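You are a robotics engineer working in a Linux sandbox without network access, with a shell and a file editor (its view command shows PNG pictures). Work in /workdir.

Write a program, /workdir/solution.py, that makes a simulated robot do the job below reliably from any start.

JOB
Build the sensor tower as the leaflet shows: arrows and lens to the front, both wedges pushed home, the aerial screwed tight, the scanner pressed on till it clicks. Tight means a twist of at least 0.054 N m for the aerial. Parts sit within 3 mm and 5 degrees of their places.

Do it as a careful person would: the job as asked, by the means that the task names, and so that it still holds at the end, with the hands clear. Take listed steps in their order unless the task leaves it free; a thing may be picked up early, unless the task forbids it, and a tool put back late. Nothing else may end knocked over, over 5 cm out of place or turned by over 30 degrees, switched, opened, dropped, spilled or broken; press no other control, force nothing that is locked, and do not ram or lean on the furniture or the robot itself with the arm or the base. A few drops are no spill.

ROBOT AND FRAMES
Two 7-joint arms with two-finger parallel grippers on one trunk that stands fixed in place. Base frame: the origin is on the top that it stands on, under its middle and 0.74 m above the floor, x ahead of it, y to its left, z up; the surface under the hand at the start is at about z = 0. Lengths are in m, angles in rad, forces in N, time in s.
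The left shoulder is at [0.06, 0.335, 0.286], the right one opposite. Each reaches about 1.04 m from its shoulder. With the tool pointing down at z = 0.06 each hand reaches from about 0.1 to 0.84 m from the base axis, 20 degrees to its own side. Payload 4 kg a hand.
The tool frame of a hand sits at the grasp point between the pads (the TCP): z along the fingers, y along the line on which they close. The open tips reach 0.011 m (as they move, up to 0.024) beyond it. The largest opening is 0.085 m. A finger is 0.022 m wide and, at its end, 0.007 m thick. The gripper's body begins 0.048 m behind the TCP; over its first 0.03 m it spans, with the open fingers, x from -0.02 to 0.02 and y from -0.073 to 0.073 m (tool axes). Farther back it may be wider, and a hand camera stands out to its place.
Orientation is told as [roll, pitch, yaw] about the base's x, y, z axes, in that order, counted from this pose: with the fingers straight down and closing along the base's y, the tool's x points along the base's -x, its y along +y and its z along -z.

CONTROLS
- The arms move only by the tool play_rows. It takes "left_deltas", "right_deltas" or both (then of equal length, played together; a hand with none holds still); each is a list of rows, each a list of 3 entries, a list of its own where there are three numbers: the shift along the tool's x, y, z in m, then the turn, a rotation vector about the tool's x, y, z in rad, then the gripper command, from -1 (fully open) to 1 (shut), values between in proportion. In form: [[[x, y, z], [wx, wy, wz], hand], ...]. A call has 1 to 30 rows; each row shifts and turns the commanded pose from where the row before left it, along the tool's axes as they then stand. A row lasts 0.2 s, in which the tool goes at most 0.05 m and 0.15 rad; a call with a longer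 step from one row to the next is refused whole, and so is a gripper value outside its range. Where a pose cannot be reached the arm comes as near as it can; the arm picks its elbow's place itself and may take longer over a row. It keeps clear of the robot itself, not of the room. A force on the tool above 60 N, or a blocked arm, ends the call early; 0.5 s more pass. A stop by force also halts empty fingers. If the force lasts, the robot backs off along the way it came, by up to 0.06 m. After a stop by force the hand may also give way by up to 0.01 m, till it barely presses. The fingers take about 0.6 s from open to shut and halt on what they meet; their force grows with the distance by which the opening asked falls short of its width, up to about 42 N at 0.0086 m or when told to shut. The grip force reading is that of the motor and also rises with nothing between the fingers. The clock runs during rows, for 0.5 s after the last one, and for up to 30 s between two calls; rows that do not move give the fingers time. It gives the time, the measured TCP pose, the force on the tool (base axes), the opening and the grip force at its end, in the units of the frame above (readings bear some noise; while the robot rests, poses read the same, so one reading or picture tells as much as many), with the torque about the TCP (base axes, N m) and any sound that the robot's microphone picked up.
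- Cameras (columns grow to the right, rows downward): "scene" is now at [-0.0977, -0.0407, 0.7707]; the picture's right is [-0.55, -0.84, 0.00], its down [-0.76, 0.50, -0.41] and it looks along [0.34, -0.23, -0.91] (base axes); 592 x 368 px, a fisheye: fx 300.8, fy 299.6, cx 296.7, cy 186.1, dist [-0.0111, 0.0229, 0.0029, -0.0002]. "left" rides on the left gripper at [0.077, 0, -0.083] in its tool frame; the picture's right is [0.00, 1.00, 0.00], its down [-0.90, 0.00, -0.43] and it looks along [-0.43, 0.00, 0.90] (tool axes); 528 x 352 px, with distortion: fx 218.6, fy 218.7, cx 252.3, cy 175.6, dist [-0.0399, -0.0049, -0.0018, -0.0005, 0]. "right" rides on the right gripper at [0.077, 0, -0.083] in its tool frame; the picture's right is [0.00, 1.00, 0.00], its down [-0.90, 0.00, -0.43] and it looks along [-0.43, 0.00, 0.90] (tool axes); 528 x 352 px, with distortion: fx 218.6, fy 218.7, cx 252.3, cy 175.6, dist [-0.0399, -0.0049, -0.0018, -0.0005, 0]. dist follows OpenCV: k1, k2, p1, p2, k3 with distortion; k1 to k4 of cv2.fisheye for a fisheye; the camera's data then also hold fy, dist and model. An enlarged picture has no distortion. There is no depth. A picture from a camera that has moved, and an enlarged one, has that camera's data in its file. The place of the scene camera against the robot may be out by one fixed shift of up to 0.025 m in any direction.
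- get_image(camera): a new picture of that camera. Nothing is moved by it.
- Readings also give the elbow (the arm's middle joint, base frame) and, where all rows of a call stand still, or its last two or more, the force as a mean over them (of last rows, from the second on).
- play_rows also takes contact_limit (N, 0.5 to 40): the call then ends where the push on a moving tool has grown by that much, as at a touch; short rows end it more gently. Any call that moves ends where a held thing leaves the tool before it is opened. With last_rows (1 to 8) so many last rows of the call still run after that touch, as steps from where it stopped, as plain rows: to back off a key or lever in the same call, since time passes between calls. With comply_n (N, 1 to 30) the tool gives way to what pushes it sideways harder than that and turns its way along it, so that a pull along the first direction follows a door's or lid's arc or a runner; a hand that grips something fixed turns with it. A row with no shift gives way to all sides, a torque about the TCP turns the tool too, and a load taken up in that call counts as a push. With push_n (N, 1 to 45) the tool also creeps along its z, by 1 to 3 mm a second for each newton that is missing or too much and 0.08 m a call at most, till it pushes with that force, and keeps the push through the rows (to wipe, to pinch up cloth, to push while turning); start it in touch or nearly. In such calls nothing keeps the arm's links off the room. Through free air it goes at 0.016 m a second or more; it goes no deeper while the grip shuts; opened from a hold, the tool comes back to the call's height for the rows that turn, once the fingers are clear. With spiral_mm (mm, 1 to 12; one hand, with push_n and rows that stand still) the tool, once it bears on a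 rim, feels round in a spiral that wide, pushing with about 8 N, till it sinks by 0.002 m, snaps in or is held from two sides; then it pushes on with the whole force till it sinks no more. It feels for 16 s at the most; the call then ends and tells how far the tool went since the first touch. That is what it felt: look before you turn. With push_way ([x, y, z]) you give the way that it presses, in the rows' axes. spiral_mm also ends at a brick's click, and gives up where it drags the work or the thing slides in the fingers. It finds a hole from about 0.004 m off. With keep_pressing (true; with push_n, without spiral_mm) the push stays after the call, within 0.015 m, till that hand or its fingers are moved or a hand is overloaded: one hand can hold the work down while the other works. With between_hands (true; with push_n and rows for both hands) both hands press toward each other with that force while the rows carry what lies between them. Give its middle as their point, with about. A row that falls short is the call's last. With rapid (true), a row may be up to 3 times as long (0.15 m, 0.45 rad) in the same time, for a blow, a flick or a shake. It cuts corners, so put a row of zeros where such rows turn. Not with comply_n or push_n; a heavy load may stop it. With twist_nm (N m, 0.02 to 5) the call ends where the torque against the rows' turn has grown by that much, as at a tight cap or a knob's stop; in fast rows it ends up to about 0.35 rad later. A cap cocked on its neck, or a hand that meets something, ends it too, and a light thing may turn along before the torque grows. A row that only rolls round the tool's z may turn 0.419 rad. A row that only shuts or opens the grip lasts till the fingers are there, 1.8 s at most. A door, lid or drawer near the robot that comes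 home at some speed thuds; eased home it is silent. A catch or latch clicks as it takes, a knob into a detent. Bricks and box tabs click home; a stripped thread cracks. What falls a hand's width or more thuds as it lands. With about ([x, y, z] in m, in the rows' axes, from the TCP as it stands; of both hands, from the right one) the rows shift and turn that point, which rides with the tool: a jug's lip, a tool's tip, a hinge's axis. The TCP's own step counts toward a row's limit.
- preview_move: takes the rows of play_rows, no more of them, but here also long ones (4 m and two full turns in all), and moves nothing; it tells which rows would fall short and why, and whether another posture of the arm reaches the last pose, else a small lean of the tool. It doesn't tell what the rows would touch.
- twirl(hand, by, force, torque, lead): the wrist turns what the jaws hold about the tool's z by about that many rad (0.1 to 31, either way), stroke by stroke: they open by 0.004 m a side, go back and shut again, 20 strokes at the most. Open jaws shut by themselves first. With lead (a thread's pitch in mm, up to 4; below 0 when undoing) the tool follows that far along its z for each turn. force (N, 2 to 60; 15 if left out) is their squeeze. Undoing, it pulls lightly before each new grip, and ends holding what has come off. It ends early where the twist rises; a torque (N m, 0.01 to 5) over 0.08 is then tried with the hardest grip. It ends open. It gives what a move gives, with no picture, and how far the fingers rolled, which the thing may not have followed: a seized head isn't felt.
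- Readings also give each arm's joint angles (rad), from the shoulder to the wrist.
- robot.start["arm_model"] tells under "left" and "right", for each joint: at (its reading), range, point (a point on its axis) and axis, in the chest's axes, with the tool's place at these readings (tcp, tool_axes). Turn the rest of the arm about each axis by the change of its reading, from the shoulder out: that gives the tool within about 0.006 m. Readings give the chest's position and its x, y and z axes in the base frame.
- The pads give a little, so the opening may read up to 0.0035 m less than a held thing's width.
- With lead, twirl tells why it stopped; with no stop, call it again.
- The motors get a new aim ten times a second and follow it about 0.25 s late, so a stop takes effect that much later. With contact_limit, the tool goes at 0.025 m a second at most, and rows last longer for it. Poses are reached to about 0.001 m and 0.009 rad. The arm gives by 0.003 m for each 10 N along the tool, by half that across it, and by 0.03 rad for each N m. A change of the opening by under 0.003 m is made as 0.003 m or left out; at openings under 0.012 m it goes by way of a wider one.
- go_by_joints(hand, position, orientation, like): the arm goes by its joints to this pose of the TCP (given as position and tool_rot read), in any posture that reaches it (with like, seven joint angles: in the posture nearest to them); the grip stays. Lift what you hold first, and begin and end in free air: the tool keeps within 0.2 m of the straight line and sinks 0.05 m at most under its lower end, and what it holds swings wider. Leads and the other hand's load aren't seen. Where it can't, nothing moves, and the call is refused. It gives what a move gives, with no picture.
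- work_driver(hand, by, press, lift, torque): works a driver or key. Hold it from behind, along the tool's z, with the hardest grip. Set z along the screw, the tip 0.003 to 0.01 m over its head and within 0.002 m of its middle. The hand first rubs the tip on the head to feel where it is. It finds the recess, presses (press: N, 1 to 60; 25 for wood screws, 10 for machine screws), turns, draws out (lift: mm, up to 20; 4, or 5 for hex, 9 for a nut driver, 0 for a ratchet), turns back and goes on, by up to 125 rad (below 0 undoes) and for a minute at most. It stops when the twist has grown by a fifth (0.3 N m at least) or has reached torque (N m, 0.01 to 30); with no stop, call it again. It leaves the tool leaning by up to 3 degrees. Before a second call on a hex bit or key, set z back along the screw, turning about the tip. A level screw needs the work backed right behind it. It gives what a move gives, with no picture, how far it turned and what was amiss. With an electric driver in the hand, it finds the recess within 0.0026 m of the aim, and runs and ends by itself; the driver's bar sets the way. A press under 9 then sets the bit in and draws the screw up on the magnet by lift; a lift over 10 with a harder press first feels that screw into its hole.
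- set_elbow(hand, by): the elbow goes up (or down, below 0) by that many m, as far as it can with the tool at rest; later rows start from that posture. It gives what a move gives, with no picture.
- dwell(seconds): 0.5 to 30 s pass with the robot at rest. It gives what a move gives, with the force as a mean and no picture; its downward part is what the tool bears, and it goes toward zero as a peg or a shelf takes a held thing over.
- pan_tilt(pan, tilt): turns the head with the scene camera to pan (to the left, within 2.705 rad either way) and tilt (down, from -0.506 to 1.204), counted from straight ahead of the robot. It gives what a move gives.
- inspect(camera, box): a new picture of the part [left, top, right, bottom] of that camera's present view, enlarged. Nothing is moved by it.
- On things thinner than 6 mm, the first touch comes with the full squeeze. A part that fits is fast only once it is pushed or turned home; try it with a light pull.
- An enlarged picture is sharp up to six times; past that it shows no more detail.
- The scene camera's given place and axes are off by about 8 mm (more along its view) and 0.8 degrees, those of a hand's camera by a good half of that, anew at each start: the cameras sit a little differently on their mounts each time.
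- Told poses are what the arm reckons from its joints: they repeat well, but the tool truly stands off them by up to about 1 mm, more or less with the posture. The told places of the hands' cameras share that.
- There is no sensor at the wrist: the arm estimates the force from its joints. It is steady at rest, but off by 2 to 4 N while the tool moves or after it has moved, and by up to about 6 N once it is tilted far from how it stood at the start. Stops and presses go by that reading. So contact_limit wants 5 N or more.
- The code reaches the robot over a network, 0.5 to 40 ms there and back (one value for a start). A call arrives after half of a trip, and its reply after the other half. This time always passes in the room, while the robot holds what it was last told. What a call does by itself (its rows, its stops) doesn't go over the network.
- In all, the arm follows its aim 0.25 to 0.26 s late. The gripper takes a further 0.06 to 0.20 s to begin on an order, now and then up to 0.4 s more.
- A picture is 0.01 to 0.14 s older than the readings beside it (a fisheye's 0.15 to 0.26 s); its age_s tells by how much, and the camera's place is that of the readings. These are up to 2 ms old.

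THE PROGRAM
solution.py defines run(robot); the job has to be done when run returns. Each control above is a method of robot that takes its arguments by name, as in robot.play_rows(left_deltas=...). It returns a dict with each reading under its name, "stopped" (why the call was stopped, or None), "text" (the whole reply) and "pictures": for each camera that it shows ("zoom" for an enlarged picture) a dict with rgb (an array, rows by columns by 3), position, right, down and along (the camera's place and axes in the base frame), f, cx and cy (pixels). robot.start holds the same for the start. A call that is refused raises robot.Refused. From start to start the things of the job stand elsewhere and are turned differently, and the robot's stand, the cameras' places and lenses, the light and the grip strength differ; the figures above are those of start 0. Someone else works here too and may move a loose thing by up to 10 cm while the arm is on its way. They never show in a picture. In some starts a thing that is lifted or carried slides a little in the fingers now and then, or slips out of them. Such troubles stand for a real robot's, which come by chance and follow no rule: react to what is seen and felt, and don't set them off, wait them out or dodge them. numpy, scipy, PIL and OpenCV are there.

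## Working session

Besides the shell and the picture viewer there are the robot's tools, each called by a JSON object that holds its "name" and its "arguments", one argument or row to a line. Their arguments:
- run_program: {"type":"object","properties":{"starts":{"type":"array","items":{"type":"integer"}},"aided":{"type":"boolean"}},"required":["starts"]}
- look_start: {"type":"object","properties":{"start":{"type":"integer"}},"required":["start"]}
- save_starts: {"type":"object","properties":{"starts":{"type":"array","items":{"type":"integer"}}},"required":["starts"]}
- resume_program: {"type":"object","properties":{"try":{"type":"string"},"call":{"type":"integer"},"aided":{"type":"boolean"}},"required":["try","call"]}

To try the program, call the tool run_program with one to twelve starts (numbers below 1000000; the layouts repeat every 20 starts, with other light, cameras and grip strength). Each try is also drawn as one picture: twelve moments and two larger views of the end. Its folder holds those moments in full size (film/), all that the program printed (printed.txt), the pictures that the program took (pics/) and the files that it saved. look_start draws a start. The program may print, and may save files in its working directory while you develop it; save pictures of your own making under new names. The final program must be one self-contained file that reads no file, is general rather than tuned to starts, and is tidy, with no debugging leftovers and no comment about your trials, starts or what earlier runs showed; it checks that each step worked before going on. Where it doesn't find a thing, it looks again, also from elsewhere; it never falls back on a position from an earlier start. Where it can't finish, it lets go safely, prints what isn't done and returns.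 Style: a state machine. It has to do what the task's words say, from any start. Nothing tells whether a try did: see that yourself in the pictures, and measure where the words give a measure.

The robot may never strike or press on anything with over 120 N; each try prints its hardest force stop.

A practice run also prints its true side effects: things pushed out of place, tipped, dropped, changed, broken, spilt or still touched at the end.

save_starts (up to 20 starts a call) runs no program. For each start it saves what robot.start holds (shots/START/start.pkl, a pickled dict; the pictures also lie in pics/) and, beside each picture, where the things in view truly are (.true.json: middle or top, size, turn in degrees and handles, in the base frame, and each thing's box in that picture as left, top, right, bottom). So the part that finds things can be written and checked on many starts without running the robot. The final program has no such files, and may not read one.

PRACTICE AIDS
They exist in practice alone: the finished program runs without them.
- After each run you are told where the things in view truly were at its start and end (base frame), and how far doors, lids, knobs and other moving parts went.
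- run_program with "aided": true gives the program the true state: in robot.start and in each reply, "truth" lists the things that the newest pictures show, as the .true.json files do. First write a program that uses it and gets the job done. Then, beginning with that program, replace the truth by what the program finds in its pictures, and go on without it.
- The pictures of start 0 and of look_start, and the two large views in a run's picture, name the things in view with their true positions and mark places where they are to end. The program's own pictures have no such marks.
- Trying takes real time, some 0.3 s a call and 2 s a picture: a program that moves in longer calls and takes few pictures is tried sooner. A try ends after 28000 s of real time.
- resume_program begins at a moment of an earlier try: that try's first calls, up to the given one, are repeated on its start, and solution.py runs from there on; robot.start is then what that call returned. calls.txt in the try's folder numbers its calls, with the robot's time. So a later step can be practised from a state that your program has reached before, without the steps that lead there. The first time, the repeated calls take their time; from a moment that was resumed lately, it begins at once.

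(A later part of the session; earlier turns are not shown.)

{"name": "run_program", "arguments": {
  "starts": [6,7,8,9,10,11,12,13],
  "aided": true
}}

```text
start 6: the program crashed; ended at 432 s after 248 calls; force stops 0; side effects: tw key b is still touched; picture: runs/022_start6/film.png
truly, at the start (base frame, m): tower base middle [0.316, -0.083, 0.011], turned 178.0 degrees; gyro module middle [0.151, -0.241, 0.011], turned 132.0 degrees; tabbed side wall middle [0.345, 0.246, 0.07], turned -79.0 degrees; tabbed side wall middle [0.394, 0.255, 0.07], turned -79.0 degrees; notched front panel middle [0.247, 0.226, 0.047], turned -79.0 degrees; windowed rear panel middle [0.296, 0.236, 0.047], turned -79.0 degrees; camera middle [0.174, -0.08, 0.015], turned 80.0 degrees; roof plate middle [0.358, -0.274, 0.012], turned -97.0 degrees; wedge middle [0.247, -0.387, 0.013], turned -64.0 degrees; wedge middle [0.418, -0.43, 0.013], turned -93.0 degrees; laser scanner middle [0.153, 0.076, 0.024], turned -88.0 degrees; aerial middle [0.388, 0.16, 0.055], turned -79.0 degrees; leaflet middle [0.572, -0.048, 0.133], turned -89.0 degrees; panel holder middle [0.324, 0.226, 0.017], turned -79.0 degrees
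truly, at the end (base frame, m): tower base middle [0.316, -0.084, 0.011], turned 178.0 degrees; tabbed side wall middle [0.271, -0.083, 0.063], turned -92.0 degrees; tabbed side wall middle [0.361, -0.086, 0.063], turned -92.0 degrees; notched front panel middle [0.317, -0.039, 0.052], turned 178.0 degrees; windowed rear panel middle [0.314, -0.129, 0.052], turned 178.0 degrees; camera middle [0.317, -0.033, 0.071], turned 178.0 degrees; roof plate middle [0.316, -0.084, 0.099], turned 178.0 degrees; wedge middle [0.363, -0.087, 0.112], turned -2.0 degrees; wedge middle [0.241, -0.081, 0.174], turned 178.0 degrees; laser scanner middle [0.153, 0.076, 0.024], turned -88.0 degrees; aerial middle [0.387, 0.16, 0.055], turned -79.0 degrees; leaflet middle [0.572, -0.048, 0.133], turned -89.0 degrees; panel holder middle [0.323, 0.226, 0.017], turned -79.0 degrees
lower: the hand was stopped: stopped in row 9 (right hand): the force on the tool changed by as much as was asked; the commanded pose now lies on the row's line, as far along as the tool got
calls 248 cpu 25
Traceback (most recent call last):
  File "solution.py", line 1999, in run
    try: _run(robot)
         ~~~~^^^^^^^
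  File "solution.py", line 1914, in run
    Job(robot).run()
    ~~~~~~~~~~~~~~^^
  File "solution.py", line 1484, in run
    state = state()
  File "solution.py", line 1881, in withdraw
    self.sight.tower([arm.look(), *self.sight.scene(square(0.28, 0, 0.48))])
                     ^^^^^^^^^^^^^^^^^^^^^^^^^^^^^^^^^^^^^^^^^^^^^^^^^^^^^^
TypeError: Value after * must be an iterable, not View

start 7: the program ran to its end; ended at 543 s after 355 calls; force stops 0; side effects: none; picture: runs/022_start7/film.png
truly, at the start (base frame, m): tower base middle [0.269, -0.074, 0.011], turned -91.0 degrees; gyro module middle [0.418, -0.04, 0.011], turned -93.0 degrees; tabbed side wall middle [0.383, 0.23, 0.07], turned -90.0 degrees; tabbed side wall middle [0.433, 0.23, 0.07], turned -90.0 degrees; notched front panel middle [0.283, 0.231, 0.047], turned -90.0 degrees; windowed rear panel middle [0.333, 0.231, 0.047], turned -90.0 degrees; camera middle [0.101, -0.142, 0.015], turned 173.0 degrees; roof plate middle [0.34, -0.278, 0.012], turned -87.0 degrees; wedge middle [0.299, -0.42, 0.013], turned -105.0 degrees; wedge middle [0.482, -0.351, 0.013], turned -52.0 degrees; laser scanner middle [0.267, 0.071, 0.024], turned -100.0 degrees; aerial middle [0.408, 0.138, 0.055], turned -90.0 degrees; leaflet middle [0.584, -0.055, 0.133], turned -90.0 degrees; panel holder middle [0.358, 0.215, 0.017], turned -90.0 degrees
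truly, at the end (base frame, m): tower base middle [0.269, -0.074, 0.011], turned -90.0 degrees; gyro module middle [0.27, -0.073, 0.028], turned -90.0 degrees; tabbed side wall middle [0.269, -0.119, 0.063], turned 179.0 degrees; tabbed side wall middle [0.27, -0.029, 0.063], turned 179.0 degrees; notched front panel middle [0.224, -0.073, 0.052], turned -91.0 degrees; windowed rear panel middle [0.314, -0.074, 0.052], turned -91.0 degrees; camera middle [0.219, -0.073, 0.071], turned -91.0 degrees; roof plate middle [0.269, -0.074, 0.099], turned -91.0 degrees; wedge middle [0.269, -0.121, 0.112], turned -91.0 degrees; wedge middle [0.27, -0.026, 0.112], turned 89.0 degrees; laser scanner middle [0.267, 0.071, 0.024], turned -100.0 degrees; aerial middle [0.288, -0.094, 0.114], turned 42.0 degrees
screw_on: the aerial doesn't get tight
choose: there is no way to take the aerial
choose: there is no way to take the aerial
choose: there is no way to take the aerial
choose: there is no way to take the aerial
choose: there is no way to take the aerial
choose: there is no way to take the aerial
choose: there is no way to take the aerial
choose: there is no way to take the aerial
Not done: aerial, scanner
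calls 355 cpu 65

start 8: the program crashed; ended at 530 s after 316 calls; force stops 0; side effects: tw key b is still touched; picture: runs/022_start8/film.png
truly, at the start (base frame, m): tower base middle [0.339, 0.088, 0.011], turned -91.0 degrees; gyro module middle [0.069, -0.085, 0.011], turned -110.0 degrees; tabbed side wall middle [0.381, 0.311, 0.07], turned -89.0 degrees; tabbed side wall middle [0.431, 0.311, 0.07], turned -89.0 degrees; notched front panel middle [0.281, 0.31, 0.047], turned -89.0 degrees; windowed rear panel middle [0.331, 0.31, 0.047], turned -89.0 degrees; camera middle [0.239, -0.09, 0.015], turned -4.0 degrees; roof plate middle [0.391, -0.164, 0.012], turned -86.0 degrees; wedge middle [0.226, -0.289, 0.013], turned -114.0 degrees; wedge middle [0.408, -0.308, 0.013], turned -97.0 degrees; laser scanner middle [0.161, 0.111, 0.024], turned -90.0 degrees; aerial middle [0.406, 0.219, 0.055], turned -89.0 degrees; leaflet middle [0.582, 0.037, 0.133], turned -89.0 degrees; panel holder middle [0.356, 0.295, 0.017], turned -89.0 degrees
truly, at the end (base frame, m): tower base middle [0.339, 0.078, 0.011], turned -91.0 degrees; tabbed side wall middle [0.338, 0.033, 0.063], turned 179.0 degrees; tabbed side wall middle [0.34, 0.123, 0.063], turned 179.0 degrees; notched front panel middle [0.294, 0.079, 0.052], turned -91.0 degrees; windowed rear panel middle [0.384, 0.077, 0.052], turned -91.0 degrees; camera middle [0.288, 0.079, 0.071], turned -91.0 degrees; roof plate middle [0.339, 0.077, 0.099], turned -91.0 degrees; wedge middle [0.341, 0.125, 0.112], turned 89.0 degrees; wedge middle [0.338, 0.008, 0.175], turned -91.0 degrees; laser scanner middle [0.161, 0.111, 0.024], turned -90.0 degrees; aerial middle [0.406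, 0.219, 0.055], turned -89.0 degrees; leaflet middle [0.582, 0.037, 0.133], turned -89.0 degrees; panel holder middle [0.356, 0.295, 0.017], turned -89.0 degrees
pinch: the hand was stopped: stopped in row 16 (left hand): the force on the tool changed by as much as was asked; the commanded pose now lies on the row's line, as far along as the tool got
verify: the left wedge isn't in its place
slide_in: the right wedge doesn't go in
calls 316 cpu 32
Traceback (most recent call last):
  File "solution.py", line 1999, in run
    try: _run(robot)
         ~~~~^^^^^^^
  File "solution.py", line 1914, in run
    Job(robot).run()
    ~~~~~~~~~~~~~~^^
  File "solution.py", line 1484, in run
    state = state()
  File "solution.py", line 1881, in withdraw
    self.sight.tower([arm.look(), *self.sight.scene(square(0.28, 0, 0.48))])
                     ^^^^^^^^^^^^^^^^^^^^^^^^^^^^^^^^^^^^^^^^^^^^^^^^^^^^^^
TypeError: Value after * must be an iterable, not View

start 9: the program ran to its end; ended at 772 s after 361 calls; force stops 0; side effects: none; picture: runs/022_start9/film.png
truly, at the start (base frame, m): tower base middle [0.313, 0.091, 0.011], turned -100.0 degrees; gyro module middle [0.169, 0.14, 0.011], turned -146.0 degrees; tabbed side wall middle [0.372, 0.389, 0.07], turned -79.0 degrees; tabbed side wall middle [0.421, 0.398, 0.07], turned -79.0 degrees; notched front panel middle [0.274, 0.37, 0.047], turned -79.0 degrees; windowed rear panel middle [0.323, 0.379, 0.047], turned -79.0 degrees; camera middle [0.113, -0.116, 0.015], turned -102.0 degrees; roof plate middle [0.366, -0.123, 0.012], turned -94.0 degrees; wedge middle [0.28, -0.278, 0.013], turned -90.0 degrees; wedge middle [0.406, -0.276, 0.013], turned -73.0 degrees; laser scanner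 middle [0.134, 0.242, 0.024], turned -143.0 degrees; aerial middle [0.414, 0.303, 0.055], turned -79.0 degrees; leaflet middle [0.584, 0.095, 0.133], turned -90.0 degrees; panel holder middle [0.35, 0.369, 0.017], turned -79.0 degrees
truly, at the end (base frame, m): tower base middle [0.312, 0.09, 0.011], turned -99.0 degrees; gyro module middle [0.312, 0.09, 0.028], turned -99.0 degrees; tabbed side wall middle [0.306, 0.046, 0.063], turned 171.0 degrees; tabbed side wall middle [0.319, 0.135, 0.063], turned 171.0 degrees; notched front panel middle [0.268, 0.098, 0.052], turned -99.0 degrees; windowed rear panel middle [0.357, 0.084, 0.052], turned -99.0 degrees; camera middle [0.263, 0.099, 0.071], turned -99.0 degrees; roof plate middle [0.312, 0.09, 0.099], turned -98.0 degrees; wedge middle [0.306, 0.043, 0.112], turned -99.0 degrees; wedge middle [0.319, 0.138, 0.112], turned 82.0 degrees; laser scanner middle [0.312, 0.09, 0.123], turned 137.0 degrees; aerial middle [0.35, 0.028, 0.145], turned 143.0 degrees
inspect: the aerial isn't in its place
The tower is built.
calls 360 cpu 43

start 10: the program crashed; ended at 526 s after 309 calls; force stops 0; side effects: tw aerial is still touched; picture: runs/022_start10/film.png
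truly, at the start (base frame, m): tower base middle [0.328, 0.079, 0.011], turned 88.0 degrees; gyro module middle [0.186, 0.031, 0.011], turned -74.0 degrees; tabbed side wall middle [0.38, 0.312, 0.07], turned -90.0 degrees; tabbed side wall middle [0.43, 0.312, 0.07], turned -90.0 degrees; notched front panel middle [0.28, 0.311, 0.047], turned -90.0 degrees; windowed rear panel middle [0.33, 0.311, 0.047], turned -90.0 degrees; camera middle [0.122, 0.06, 0.015], turned -141.0 degrees; roof plate middle [0.336, -0.124, 0.012], turned -94.0 degrees; wedge middle [0.249, -0.275, 0.013], turned -108.0 degrees; wedge middle [0.437, -0.167, 0.013], turned -70.0 degrees; laser scanner middle [0.164, 0.207, 0.024], turned -1.0 degrees; aerial middle [0.406, 0.22, 0.055], turned -90.0 degrees; leaflet middle [0.58, 0.094, 0.133], turned -88.0 degrees; panel holder middle [0.356, 0.297, 0.017], turned -90.0 degrees
truly, at the end (base frame, m): tower base middle [0.327, 0.079, 0.011], turned 87.0 degrees; tabbed side wall middle [0.329, 0.124, 0.063], turned 177.0 degrees; tabbed side wall middle [0.325, 0.035, 0.063], turned 177.0 degrees; notched front panel middle [0.371, 0.078, 0.052], turned -93.0 degrees; windowed rear panel middle [0.282, 0.082, 0.052], turned -93.0 degrees; roof plate middle [0.326, 0.08, 0.099], turned 87.0 degrees; wedge middle [0.324, 0.032, 0.112], turned -93.0 degrees; wedge middle [0.329, 0.127, 0.112], turned 87.0 degrees; laser scanner middle [0.164, 0.207, 0.024], turned -1.0 degrees; aerial middle [0.282, 0.136, 0.206], turned 133.0 degrees; panel holder middle [0.356, 0.297, 0.017], turned -90.0 degrees; leaflet middle [0.58, 0.094, 0.133], turned -88.0 degrees
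lift: the hand was stopped: stopped in row 6 (right hand): the held thing left the tool; the commanded pose is now the measured one
screw_on: the aerial doesn't go over its stud
calls 309 cpu 31
Traceback (most recent call last):
  File "solution.py", line 1999, in run
    try: _run(robot)
         ~~~~^^^^^^^
  File "solution.py", line 1914, in run
    Job(robot).run()
    ~~~~~~~~~~~~~~^^
  File "solution.py", line 1484, in run
    state = state()
  File "solution.py", line 1881, in withdraw
    self.sight.tower([arm.look(), *self.sight.scene(square(0.28, 0, 0.48))])
                     ^^^^^^^^^^^^^^^^^^^^^^^^^^^^^^^^^^^^^^^^^^^^^^^^^^^^^^
TypeError: Value after * must be an iterable, not View

start 11: the program ran to its end; ended at 739 s after 339 calls; force stops 0; side effects: none; picture: runs/022_start11/film.png
truly, at the start (base frame, m): tower base middle [0.297, 0.022, 0.011], turned 0.0 degrees; gyro module middle [0.06, -0.128, 0.011], turned -153.0 degrees; tabbed side wall middle [0.312, 0.278, 0.07], turned -90.0 degrees; tabbed side wall middle [0.362, 0.278, 0.07], turned -90.0 degrees; notched front panel middle [0.212, 0.277, 0.047], turned -90.0 degrees; windowed rear panel middle [0.262, 0.277, 0.047], turned -90.0 degrees; camera middle [0.141, -0.029, 0.015], turned -141.0 degrees; roof plate middle [0.302, -0.22, 0.012], turned -100.0 degrees; wedge middle [0.147, -0.333, 0.013], turned -98.0 degrees; wedge middle [0.429, -0.26, 0.013], turned -80.0 degrees; laser scanner middle [0.09, 0.069, 0.024], turned -85.0 degrees; aerial middle [0.338, 0.186, 0.055], turned -90.0 degrees; leaflet middle [0.528, -0.004, 0.133], turned -89.0 degrees; panel holder middle [0.288, 0.263, 0.017], turned -90.0 degrees
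truly, at the end (base frame, m): tower base middle [0.298, 0.023, 0.011], turned 0.0 degrees; tabbed side wall middle [0.343, 0.023, 0.063], turned -90.0 degrees; tabbed side wall middle [0.253, 0.023, 0.063], turned -90.0 degrees; notched front panel middle [0.298, -0.022, 0.052], turned 180.0 degrees; windowed rear panel middle [0.298, 0.068, 0.052], turned 180.0 degrees; camera middle [0.298, -0.027, 0.071], turned 0.0 degrees; roof plate middle [0.298, 0.023, 0.099], turned 0.0 degrees; wedge middle [0.346, 0.023, 0.112], turned 0.0 degrees; wedge middle [0.25, 0.023, 0.112], turned -180.0 degrees; laser scanner middle [0.298, 0.023, 0.123], turned -145.0 degrees; aerial middle [0.354, 0.069, 0.145], turned 137.0 degrees
The tower is built.
calls 339 cpu 36

start 12: the program ran to its end; ended at 729 s after 339 calls; force stops 0; side effects: none; picture: runs/022_start12/film.png
truly, at the start (base frame, m): tower base middle [0.3, 0.033, 0.011], turned -90.0 degrees; gyro module middle [0.132, -0.116, 0.011], turned 161.0 degrees; tabbed side wall middle [0.365, 0.339, 0.07], turned -89.0 degrees; tabbed side wall middle [0.415, 0.339, 0.07], turned -89.0 degrees; notched front panel middle [0.265, 0.337, 0.047], turned -89.0 degrees; windowed rear panel middle [0.315, 0.338, 0.047], turned -89.0 degrees; camera middle [0.195, -0.229, 0.015], turned 60.0 degrees; roof plate middle [0.375, -0.17, 0.012], turned -90.0 degrees; wedge middle [0.243, -0.325, 0.013], turned -124.0 degrees; wedge middle [0.459, -0.294, 0.013], turned -55.0 degrees; laser scanner middle [0.155, 0.175, 0.024], turned -122.0 degrees; aerial middle [0.391, 0.247, 0.055], turned -89.0 degrees; leaflet middle [0.574, -0.011, 0.133], turned -92.0 degrees; panel holder middle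 [0.34, 0.323, 0.017], turned -89.0 degrees
truly, at the end (base frame, m): tower base middle [0.301, 0.033, 0.011], turned -90.0 degrees; tabbed side wall middle [0.301, -0.012, 0.063], turned -180.0 degrees; tabbed side wall middle [0.301, 0.078, 0.063], turned -180.0 degrees; notched front panel middle [0.256, 0.033, 0.052], turned -90.0 degrees; windowed rear panel middle [0.346, 0.034, 0.052], turned -90.0 degrees; camera middle [0.25, 0.033, 0.071], turned -90.0 degrees; roof plate middle [0.3, 0.033, 0.099], turned -90.0 degrees; wedge middle [0.3, 0.081, 0.112], turned 90.0 degrees; wedge middle [0.3, -0.015, 0.112], turned -90.0 degrees; laser scanner middle [0.3, 0.033, 0.123], turned 137.0 degrees; aerial middle [0.346, -0.023, 0.145], turned -135.0 degrees
The tower is built.
calls 339 cpu 37

start 13: the program ran to its end; ended at 213 s after 168 calls; force stops 0; side effects: none; picture: runs/022_start13/film.png
truly, at the start (base frame, m): tower base middle [0.351, 0.005, 0.011], turned 1.0 degrees; gyro module middle [0.189, 0.098, 0.011], turned 1.0 degrees; tabbed side wall middle [0.377, 0.275, 0.07], turned -87.0 degrees; tabbed side wall middle [0.426, 0.277, 0.07], turned -87.0 degrees; notched front panel middle [0.277, 0.27, 0.047], turned -87.0 degrees; windowed rear panel middle [0.327, 0.273, 0.047], turned -87.0 degrees; camera middle [0.201, 0.006, 0.015], turned 172.0 degrees; roof plate middle [0.313, -0.208, 0.012], turned -68.0 degrees; wedge middle [0.414, -0.368, 0.013], turned -117.0 degrees; wedge middle [0.329, -0.398, 0.013], turned -79.0 degrees; laser scanner middle [0.069, 0.072, 0.024], turned 180.0 degrees; aerial middle [0.406, 0.184, 0.055], turned -87.0 degrees; leaflet middle [0.582, -0.019, 0.133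], turned -91.0 degrees; panel holder middle [0.352, 0.259, 0.017], turned -87.0 degrees
truly, at the end (base frame, m): tower base middle [0.351, 0.005, 0.011], turned 1.0 degrees; gyro module middle [0.351, 0.006, 0.028], turned 1.0 degrees; tabbed side wall middle [0.445, 0.006, 0.03], turned -90.0 degrees; tabbed side wall middle [0.306, 0.005, 0.063], turned -89.0 degrees; notched front panel middle [0.277, 0.27, 0.047], turned -87.0 degrees; windowed rear panel middle [0.327, 0.273, 0.047], turned -87.0 degrees; camera middle [0.201, 0.006, 0.015], turned 172.0 degrees; roof plate middle [0.313, -0.208, 0.012], turned -68.0 degrees; wedge middle [0.414, -0.368, 0.013], turned -117.0 degrees; wedge middle [0.329, -0.398, 0.013], turned -79.0 degrees; laser scanner middle [0.069, 0.072, 0.024], turned 180.0 degrees; aerial middle [0.406, 0.184, 0.055], turned -87.0 degrees
lower: the hand was stopped: stopped in row 9 (left hand): the held thing left the tool; the commanded pose is now the measured one
choose: there is no way to take the right wall
choose: there is no way to take the right wall
choose: there is no way to take the right wall
choose: there is no way to take the right wall
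choose: there is no way to take the right wall
choose: there is no way to take the right wall
choose: there is no way to take the right wall
choose: there is no way to take the right wall
Not done: right wall, rear panel, front panel, camera, roof, left wedge, right wedge, aerial, scanner
calls 168 cpu 27
```

```bash
cd /workdir; wc -l dev/*.py; cat dev/g_job.py
```

```text
   268 dev/a_geom.py
   198 dev/b_parts.py
   247 dev/c_vision.py
   187 dev/d_arm.py
    86 dev/dbg.py
    32 dev/e1.py
    36 dev/e2.py
    46 dev/e3.py
    63 dev/e4.py
     8 dev/e5.py
    43 dev/e6.py
   283 dev/e_world.py
   257 dev/f_sight.py
   460 dev/g_job.py
    14 dev/hdr.py
    42 dev/kin0.py
    56 dev/lib0.py
    29 dev/meas.py
    92 dev/vis1.py
    14 dev/x1.py
    15 dev/x2.py
    34 dev/x3.py
    15 dev/x4.py
  2525 total


# ---------------------------------------------------------------- the job

TOUCH = 7  # the push, in N, that counts as a touch
SEATED = 0.0015  # how near to its seat a part has to come before it is let go
TWIST, PITCH = 0.08, 1.0  # the aerial's torque in N m, and its thread in mm
PATIENCE = 8  # how many mishaps are borne with one part


class Job:
    """The state machine: each state is a method that returns the next state, or None at the end."""

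    def __init__(self, robot):
        self.link = Link(robot)
        self.arms = [Arm(self.link, name) for name in ("left", "right")]
        self.world = World(self.arms)
        self.sight = Sight(self.link, self.world)
        self.arm = None  # the arm that isn't parked
        self.part = self.plan = self.tool = self.goal = None
        self.hold = None  # the pose of the part in the tool frame while it is held
        self.mishaps = collections.Counter()

    def run(self):
        state = self.begin
        state = resumed(self) or state  #DBG
        while state:
            trace_state(self, state)  #DBG
            try:
                state = state()
            except (Trouble, self.link.robot.Refused) as trouble:
                print(f"{state.__name__}: {trouble}")
                note("!!", trouble); trace_trouble(self)  #DBG
                self.mishaps[self.part] += 1
                if state == self.give_up:
                    state = self.report
                else:
                    state = self.recover if self.mishaps[self.part] <= PATIENCE else self.give_up

    # ---- moves that the states share

    def swing(self, arm, q, splits=3):
        try:
            arrived = arm.swing(q)
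        except self.link.robot.Refused:
            if not splits:
                raise
            self.swing(arm, (arm.q + q) / 2, splits - 1)
            return self.swing(arm, q, splits - 1)
        if not arrived:
            raise Trouble(f"the arm was stopped: {self.link.reply['stopped']}")

    def travel(self, q):
        load = [] if self.hold is None else [(self.part.shape, self.hold)]
        path = None if q is None else self.world.route(self.arm, q, self.arm.gap, load and self.part, load)
        if path is None:
            raise Trouble("there is no free way")
        for posture in path:
            self.swing(self.arm, posture)

    def use(self, arm):
        """Parks the arm in use unless it is this one."""
        if self.arm and self.arm is not arm:
            self.travel(self.arm.PARKED)
        self.arm = arm

    def ease(self, *legs, limit=TOUCH):
        if not self.arm.glide(*legs, contact_limit=limit):
            raise Trouble(f"the hand was stopped: {self.link.reply['stopped']}")

    def holding(self):
        return abs(self.arm.gap - self.plan.grip.width + MM) < 0.003 and self.arm.grip == 1

    def check_hold(self):
        if not self.holding():
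            raise Trouble(f"the {self.part.name} isn't in the fingers")

    def let_go(self, width):
        """Opens the fingers from this width and draws the hand back."""
        self.arm.set_gap(width + DROP_SPARE)
        self.hold = None
        self.ease((self.arm.aim @ shift(z=-HOVER), 0.005), limit=12)

    def measure(self):
        """Looks at the held part and the tower together, and renews the goal."""
        arm, part, world = self.arm, self.part, self.world
        self.check_hold()
        self.hold = self.sight.held(arm, part, self.hold, self.plan.grip)
        base = self.sight.mates(arm, part, self.hold)
        if base is None:
            raise Trouble("the tower isn't where it was")
        self.goal = world.seat(part, self.goal.turn, base)

    def way(self):
        return self.goal.T[:3, :3] @ self.part.kind.way

    def short(self):
        """How far the held part still is from its seat."""
        return (self.goal.T - self.arm.T @ self.hold)[:3, 3] @ self.way()

    def lined_up(self, short):
        """The tool's pose with the held part this far before its seat."""
        return shift(*-short * self.way()) @ self.goal.T @ inv(self.hold)

    def advance(self, limit):
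        """Moves the part on towards its seat till it touches, slowly where it may meet something."""
        start, short = self.arm.aim, self.short()
        marks = [(mark + margin, step) for mark in [*self.part.kind.entries, 0.0]
                 for margin, step in ((0.005, 0.004), (-0.003, 0.001))]
        legs = []
        for left, step in marks:
            if left < min([short] + [gone for gone, _ in legs]):
                legs.append((left, step))
        self.arm.glide(*((shift(*self.way() * (short - left)) @ start, step) for left, step in legs),
                       contact_limit=limit)
        note("   advanced", round(self.short() / MM, 1), O6(self.goal.T, self.arm.T @ self.hold))  #DBG
        self.check_hold()

    def press(self, rows, force, **options):
        self.arm.stand(rows, push_n=force, push_way=(self.way() @ self.arm.T[:3, :3]).tolist(), **options)
        note("   pressed", round(self.short() / MM, 1), O6(self.goal.T, self.arm.T @ self.hold))  #DBG
        self.check_hold()

    # ---- getting to know the workplace

    def begin(self):
        self.use(None)
        for arm in self.arms:
            self.swing(arm, arm.PARKED)
        self.sight.room()
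        views = self.sight.overview()
        self.sight.tower(views[:1])
        self.sight.survey(views, [])
        return self.calibrate

    def calibrate(self):
        """Looks at the base from several sides with each hand, to learn how the cameras sit."""
        world = self.world
        for arm in self.arms:
            self.use(arm)
            seen = []
            for q in world.vantages(arm, world.base[:3, 3], 0.3, 3):
                self.travel(q)
                view = arm.look(corners_of([(BASE, world.base)], 0.03))
                hiders = world.around() + self.sight.hands()
                start = refit(view, world.tower(), world.base, 0.03, hiders, 6)[1]
                fit = view.fit(world.tower(), start, [0.005] * 3 + [0.02] * 3, 0.004, hiders)
                note("   calibrate", round(fit.support, 2), P6(fit.T))  #DBG
                if fit.support > 0.7:
                    seen.append((view, fit))
                    world.base = levelled(fit.T)
            if len(seen) < 2:
                raise Trouble("the base isn't seen from the hand")
            self.sight.calibrate_hand(arm, seen)
        self.use(None)
        self.sight.calibrate_head()
        return self.survey

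    def survey(self):
        """Looks over the table from the head, with both arms out of the way."""
        self.use(None)
        views = self.sight.overview()
        self.sight.tower(views[:1])
        self.sight.survey(views, [part for part in self.world.parts if part.spot is None])
        return self.choose

    def search(self):
        """Looks for a missing part with the hands' cameras, from places all over the table."""
        world, part = self.world, self.part
        for arm, side in zip(self.arms, (1, -1)):
            for x, y in itertools.product((0.1, 0.4), (0.0, 0.3)):
                for q in world.vantages(arm, np.array([x, side * y, 0]), 0.35, 2):
                    self.use(arm)
                    self.travel(q)
                    self.sight.look_for(part, [arm.look()])
                    if part.T is not None:
                        return self.choose
        self.sight.false_leads.clear()
        self.mishaps[part] += PATIENCE // 3
        raise Trouble(f"the {part.name} isn't in sight")

    # ---- fetching a part

    def choose(self):
        """Takes the leaflet's next step and plans it."""
        world = self.world
        part = next((part for part in world.parts if not part.done), None)
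        if part is None:
            return self.inspect
        self.part, self.plan = part, None
        if part.spot is not None:
            return self.verify
        if part.T is None:
            return self.search
        self.plan = next(itertools.chain(world.direct(part, part.T, self.arm), world.staged(part, self.arm)), None)
        if self.plan is None:
            raise Trouble(f"there is no way to take the {part.name}")
        self.goal = self.plan.goal
        return self.approach

    def approach(self):
        """Brings the open hand over the part and measures it from there."""
        arm, grip, pick = self.plan[:3]
        part, planned = self.part, self.part.T
        self.use(arm)
        arm.set_gap(grip.width + PICK_SPARE)
        self.travel(self.world.posture(arm, pick.T @ shift(z=-HOVER), pick.swivel))
        if not self.sight.loose(arm, part, True):
            self.sight.false_leads.append((part.shape, apply(planned, part.shape.middle)))
            if part.handled:
                part.T = part.berth = None
            raise Trouble(f"the {part.name} isn't where it was")
        distance, angle = apart(planned, part.T)
        self.tool = part.T @ inv(planned) @ pick.T
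        if distance > 0.015 or angle > 15 * DEG or self.world.pick_room(part, self.tool, grip.width) < 0:
            return self.choose
        return self.grasp

    def grasp(self):
        arm, part, nominal = self.arm, self.part, inv(self.tool) @ self.part.T
        arm.glide((self.tool @ shift(z=-HOVER), 0.01))
        self.ease((self.tool @ shift(z=-0.03), 0.005), (self.tool, 0.003))
        if not self.sight.loose(arm, part, False):
            raise Trouble(f"the {part.name} isn't between the fingers")
        arm.glide((part.T @ inv(nominal), 0.002))
        arm.set_gap(0)
        self.check_hold()
        x, _, z, _, pitch, _ = offset(arm.T, part.T @ inv(nominal))
        self.hold = pose((x, 0, z), (0, pitch, 0)) @ nominal
        part.handled = True
        for goal in self.world.seats(part):
            x, y, z = (goal.T - part.T)[:3, 3]
            if math.hypot(x, y, z * (part.shape is WEDGE)) < 0.004 + 0.02 * (part.shape is WEDGE) \
                    and abs(z) < part.kind.entries[0] + 0.003 and apart(goal.T, part.T)[1] < 7 * DEG:
                self.goal = goal
                self.measure()
                return self.fitting()
        return self.lift

    def lift(self):
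        self.ease((shift(z=LIFT) @ self.arm.aim, 0.004), limit=15)
        self.part.T = self.part.berth = None
        return self.carry

    def carry(self):
        self.check_hold()
        self.travel(self.world.posture(self.arm, self.goal.over @ inv(self.hold), self.plan.place.swivel))
        return self.set_down if self.goal.turn is None else self.lower

    def set_down(self):
        """Puts the part on the table, to be taken anew."""
        arm, part = self.arm, self.part
        self.check_hold()
        self.hold = self.sight.held(arm, part, self.hold, self.plan.grip)
        tool = self.goal.T @ inv(self.hold)
        arm.glide((shift(z=0.008) @ tool, 0.005), (shift(z=-0.003) @ tool, 0.001), contact_limit=TOUCH)
        part.T = self.goal.T
        self.let_go(self.plan.grip.width)
        return self.choose

    # ---- building it in

    def lower(self):
        """Brings the part from above the tower to just before where it goes in."""
        self.measure()
        self.arm.glide((self.goal.over @ inv(self.hold), 0.005))
        self.ease((self.goal.near @ inv(self.hold), 0.005))
        self.measure()
        self.arm.glide((self.goal.near @ inv(self.hold), 0.002))
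        return self.fitting()

    def fitting(self):
        return {WEDGE: self.slide_in, AERIAL: self.screw_on, SCANNER: self.press_on}.get(self.part.shape, self.sink)

    def sink(self):
        """Lowers the part onto its seat; where it catches, lines it up anew, pushes, and then feels round."""
        remedies = [lambda: self.arm.glide((self.lined_up(self.short() + 0.003), 0.002)),
                    lambda: self.press(3, 10), lambda: self.press(5, 10, spiral_mm=3)]
        for remedy in remedies * 2:
            self.advance(10)
            if self.short() > SEATED:
                self.measure()
            if self.short() < SEATED:
                return self.release
            remedy()
        raise Trouble(f"the {self.part.name} doesn't go in")

    def slide_in(self):
        """Slides a wedge through its tab. The light tower would slide along unfelt, so this goes by sight."""
        for short in (0.015, -MM):
            self.arm.glide((shift(z=0.3 * MM) @ self.lined_up(min(short, self.short())), 0.002), contact_limit=10)
            self.measure()
            note("   slid", round(self.short() / MM, 1), O6(self.goal.T, self.arm.T @ self.hold))  #DBG
            if self.short() > max(short, 0) + 0.003:
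                raise Trouble(f"the {self.part.name} doesn't go in")
        return self.release

    def screw_on(self):
        """Sets the aerial on its stud and twirls it till it is tight at a fresh grip, too."""
        arm, part = self.arm, self.part
        self.advance(6)
        self.measure()
        if self.short() > part.kind.entries[1] + 0.002:
            raise Trouble(f"the {part.name} doesn't go over its stud")
        self.hold, part.T = None, self.goal.T
        for _ in range(5):
            reply = self.link.call("twirl", hand=arm.name, by=28.0, force=20, torque=TWIST, lead=PITCH)
            arm.aim, arm.grip = arm.T, 0
            if "twist" in str(reply["stopped"]) and reply["fingers rolled"] < 1.5:
                return self.release
        raise Trouble(f"the {part.name} doesn't get tight")

    def press_on(self):
        """Presses the scanner on its boss, harder and harder, till it clicks."""
        self.advance(8)
        self.measure()
        if self.short() > 0.004:
            raise Trouble(f"the {self.part.name} doesn't go over its boss")
        for force in (15, 20, 24, 28, 33, 38):
            self.press(6, force)
            if self.link.reply.get("heard"):
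                return self.release
        raise Trouble(f"the {self.part.name} doesn't click")

    def release(self):
        part = self.part
        part.spot, part.T, part.berth = part.seat @ self.goal.turn, None, None
        self.let_go(self.plan.grip.width)
        return self.pinch if part.shape is WEDGE else self.verify

    def pinch(self):
        """Squeezes a wedge's head against its tab: that pushes it home without pushing the tower."""
        world, part = self.world, self.part
        for arm in sorted(self.arms, key=lambda arm: arm is not self.arm):
            picks = world.picks(part, world.base @ part.spot, arm, PINCHES)
            if picks:
                break
        else:
            return self.verify
        grip, stop = min(picks, key=lambda pick: 10 * lean_of(pick[1].T @ DOWN) + np.abs(pick[1].q - arm.q).max())
        self.use(arm)
        arm.set_gap(grip.width + 0.012)
        self.travel(world.posture(arm, stop.T @ shift(z=-0.05), stop.swivel))
        self.sight.view_tower(arm)
        tool = world.base @ part.spot @ grip.T
        arm.glide((tool @ shift(z=-0.05), 0.005))
        self.ease((tool, 0.003))
        arm.set_gap(0)
        home = abs(arm.gap - grip.width) < 1.2 * MM
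        self.let_go(grip.width + 0.004)
        if not home:
            raise Trouble(f"the {part.name} isn't home")
        return self.verify

    def verify(self):
        """Checks with the hand clear that the part sits in its place."""
        part = self.part
        views = [self.sight.view_tower(self.arm)] if self.arm else []
        if not self.in_place(part, self.sight.sits(views, part)):
            self.judge(part, self.look_round())
        else:
            part.done = True
        return self.choose

    def in_place(self, part, T):
        if T is None:
            return False
        distance, angle = apart(part.spot, T)
        return distance < 0.0025 and (lean_of(T) if part.kind.round else angle) < 4 * DEG

    def look_round(self):
        """Pictures of the tower from three sides."""
        world, views = self.world, []
        self.arm = self.arm or self.arms[int(world.base[1, 3] < 0)]
        for q in world.vantages(self.arm, apply(world.base, (0, 0, 0.08)), 0.27, 3):
            self.travel(q)
            views.append(self.sight.view_tower(self.arm))
        return views

    def judge(self, part, views):
        """Settles by these pictures whether the part is done, or has to be taken again."""
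        T = self.sight.sits(views, part)
        part.done = self.in_place(part, T)
        if not part.done:
            part.spot, part.T = None, None if T is None else self.world.base @ T
            raise Trouble(f"the {part.name} isn't in its place")

    # ---- mishaps and the end

    def recover(self):
        """Gets the hand clear after a mishap, and picks the state to go on from."""
        arm, part, world = self.arm, self.part, self.world
        if part is None:
            return self.begin
        if self.plan:
            part.doubts[self.plan.arm, self.plan.grip] += 1
        if self.hold is not None and self.holding():
            return self.withdraw
        lost, self.hold = self.hold is not None, None
        if arm and world.hand_room([arm.T], [arm.gap]) < 0.02:
            self.let_go(arm.gap * (arm.grip == 1) or arm.gap - DROP_SPARE)
        if lost and self.goal.turn is not None and np.linalg.norm((arm.T - self.goal.T)[:2, 3]) < 0.1:
            return self.retrace
        return self.survey

    def retrace(self):
        """Looks whether a part that slipped out over the tower has fallen onto its way in."""
        part, views = self.part, self.look_round()
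        part.spot = part.seat @ self.goal.turn
        T = self.sight.sits(views, part)
        part.spot = None
        if T is None:
            return self.survey
        part.T = self.world.base @ T
        return self.choose

    def withdraw(self):
        """Takes the held part away from the tower, finds that again and plans anew."""
        arm, part, world, grip = self.arm, self.part, self.world, self.plan.grip
        held = arm.aim @ self.hold
        if self.goal.turn is not None and apart(held, self.goal.T)[0] < 0.1:
            out = shift(*self.way() * min(0, self.short() - part.kind.entries[0] - 0.005)) @ arm.aim
            self.ease((out, 0.003), (shift(z=self.goal.over[2, 3] + 0.02 - (out @ self.hold)[2, 3]) @ out, 0.005),
                      limit=20)
        elif held[2, 3] < 0.15:
            self.ease((shift(z=0.04) @ arm.aim, 0.004), limit=20)
        self.sight.tower([arm.look(), *self.sight.scene(square(0.28, 0, 0.48))])
        choices = [world.seats(part)] * (grip in part.kind.grips and self.mishaps[part] % 2)
        for goals in choices + [world.landings(part, [rest]) for rest in part.kind.rests]:
            plan = world.onward(part, arm, grip, goals)
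            if plan:
                self.plan, self.goal = plan, plan.goal
                return self.carry
        raise Trouble(f"there is no place for the {part.name}")

    def inspect(self):
        """Looks the finished tower over."""
        views = self.look_round()
        for self.part in self.world.parts[6:]:
            self.judge(self.part, views)
        self.use(None)
        return self.report

    def give_up(self):
        """Lowers what is held till it rests on something, lets go and parks the arm."""
        if self.hold is not None and self.holding():
            drop = corners_of([(self.part.shape, self.arm.T @ self.hold)])[:, 2].min() + 0.003
            self.arm.glide((shift(z=-drop) @ self.arm.aim, 0.003), contact_limit=TOUCH)
            self.let_go(self.plan.grip.width)
        self.hold = None
        self.use(None)
        return self.report

    def report(self):
        left = [part.name for part in self.world.parts if not part.done]
        print("Not done: " + ", ".join(left) if left else "The tower is built.")


def run(robot):
    Job(robot).run()
```

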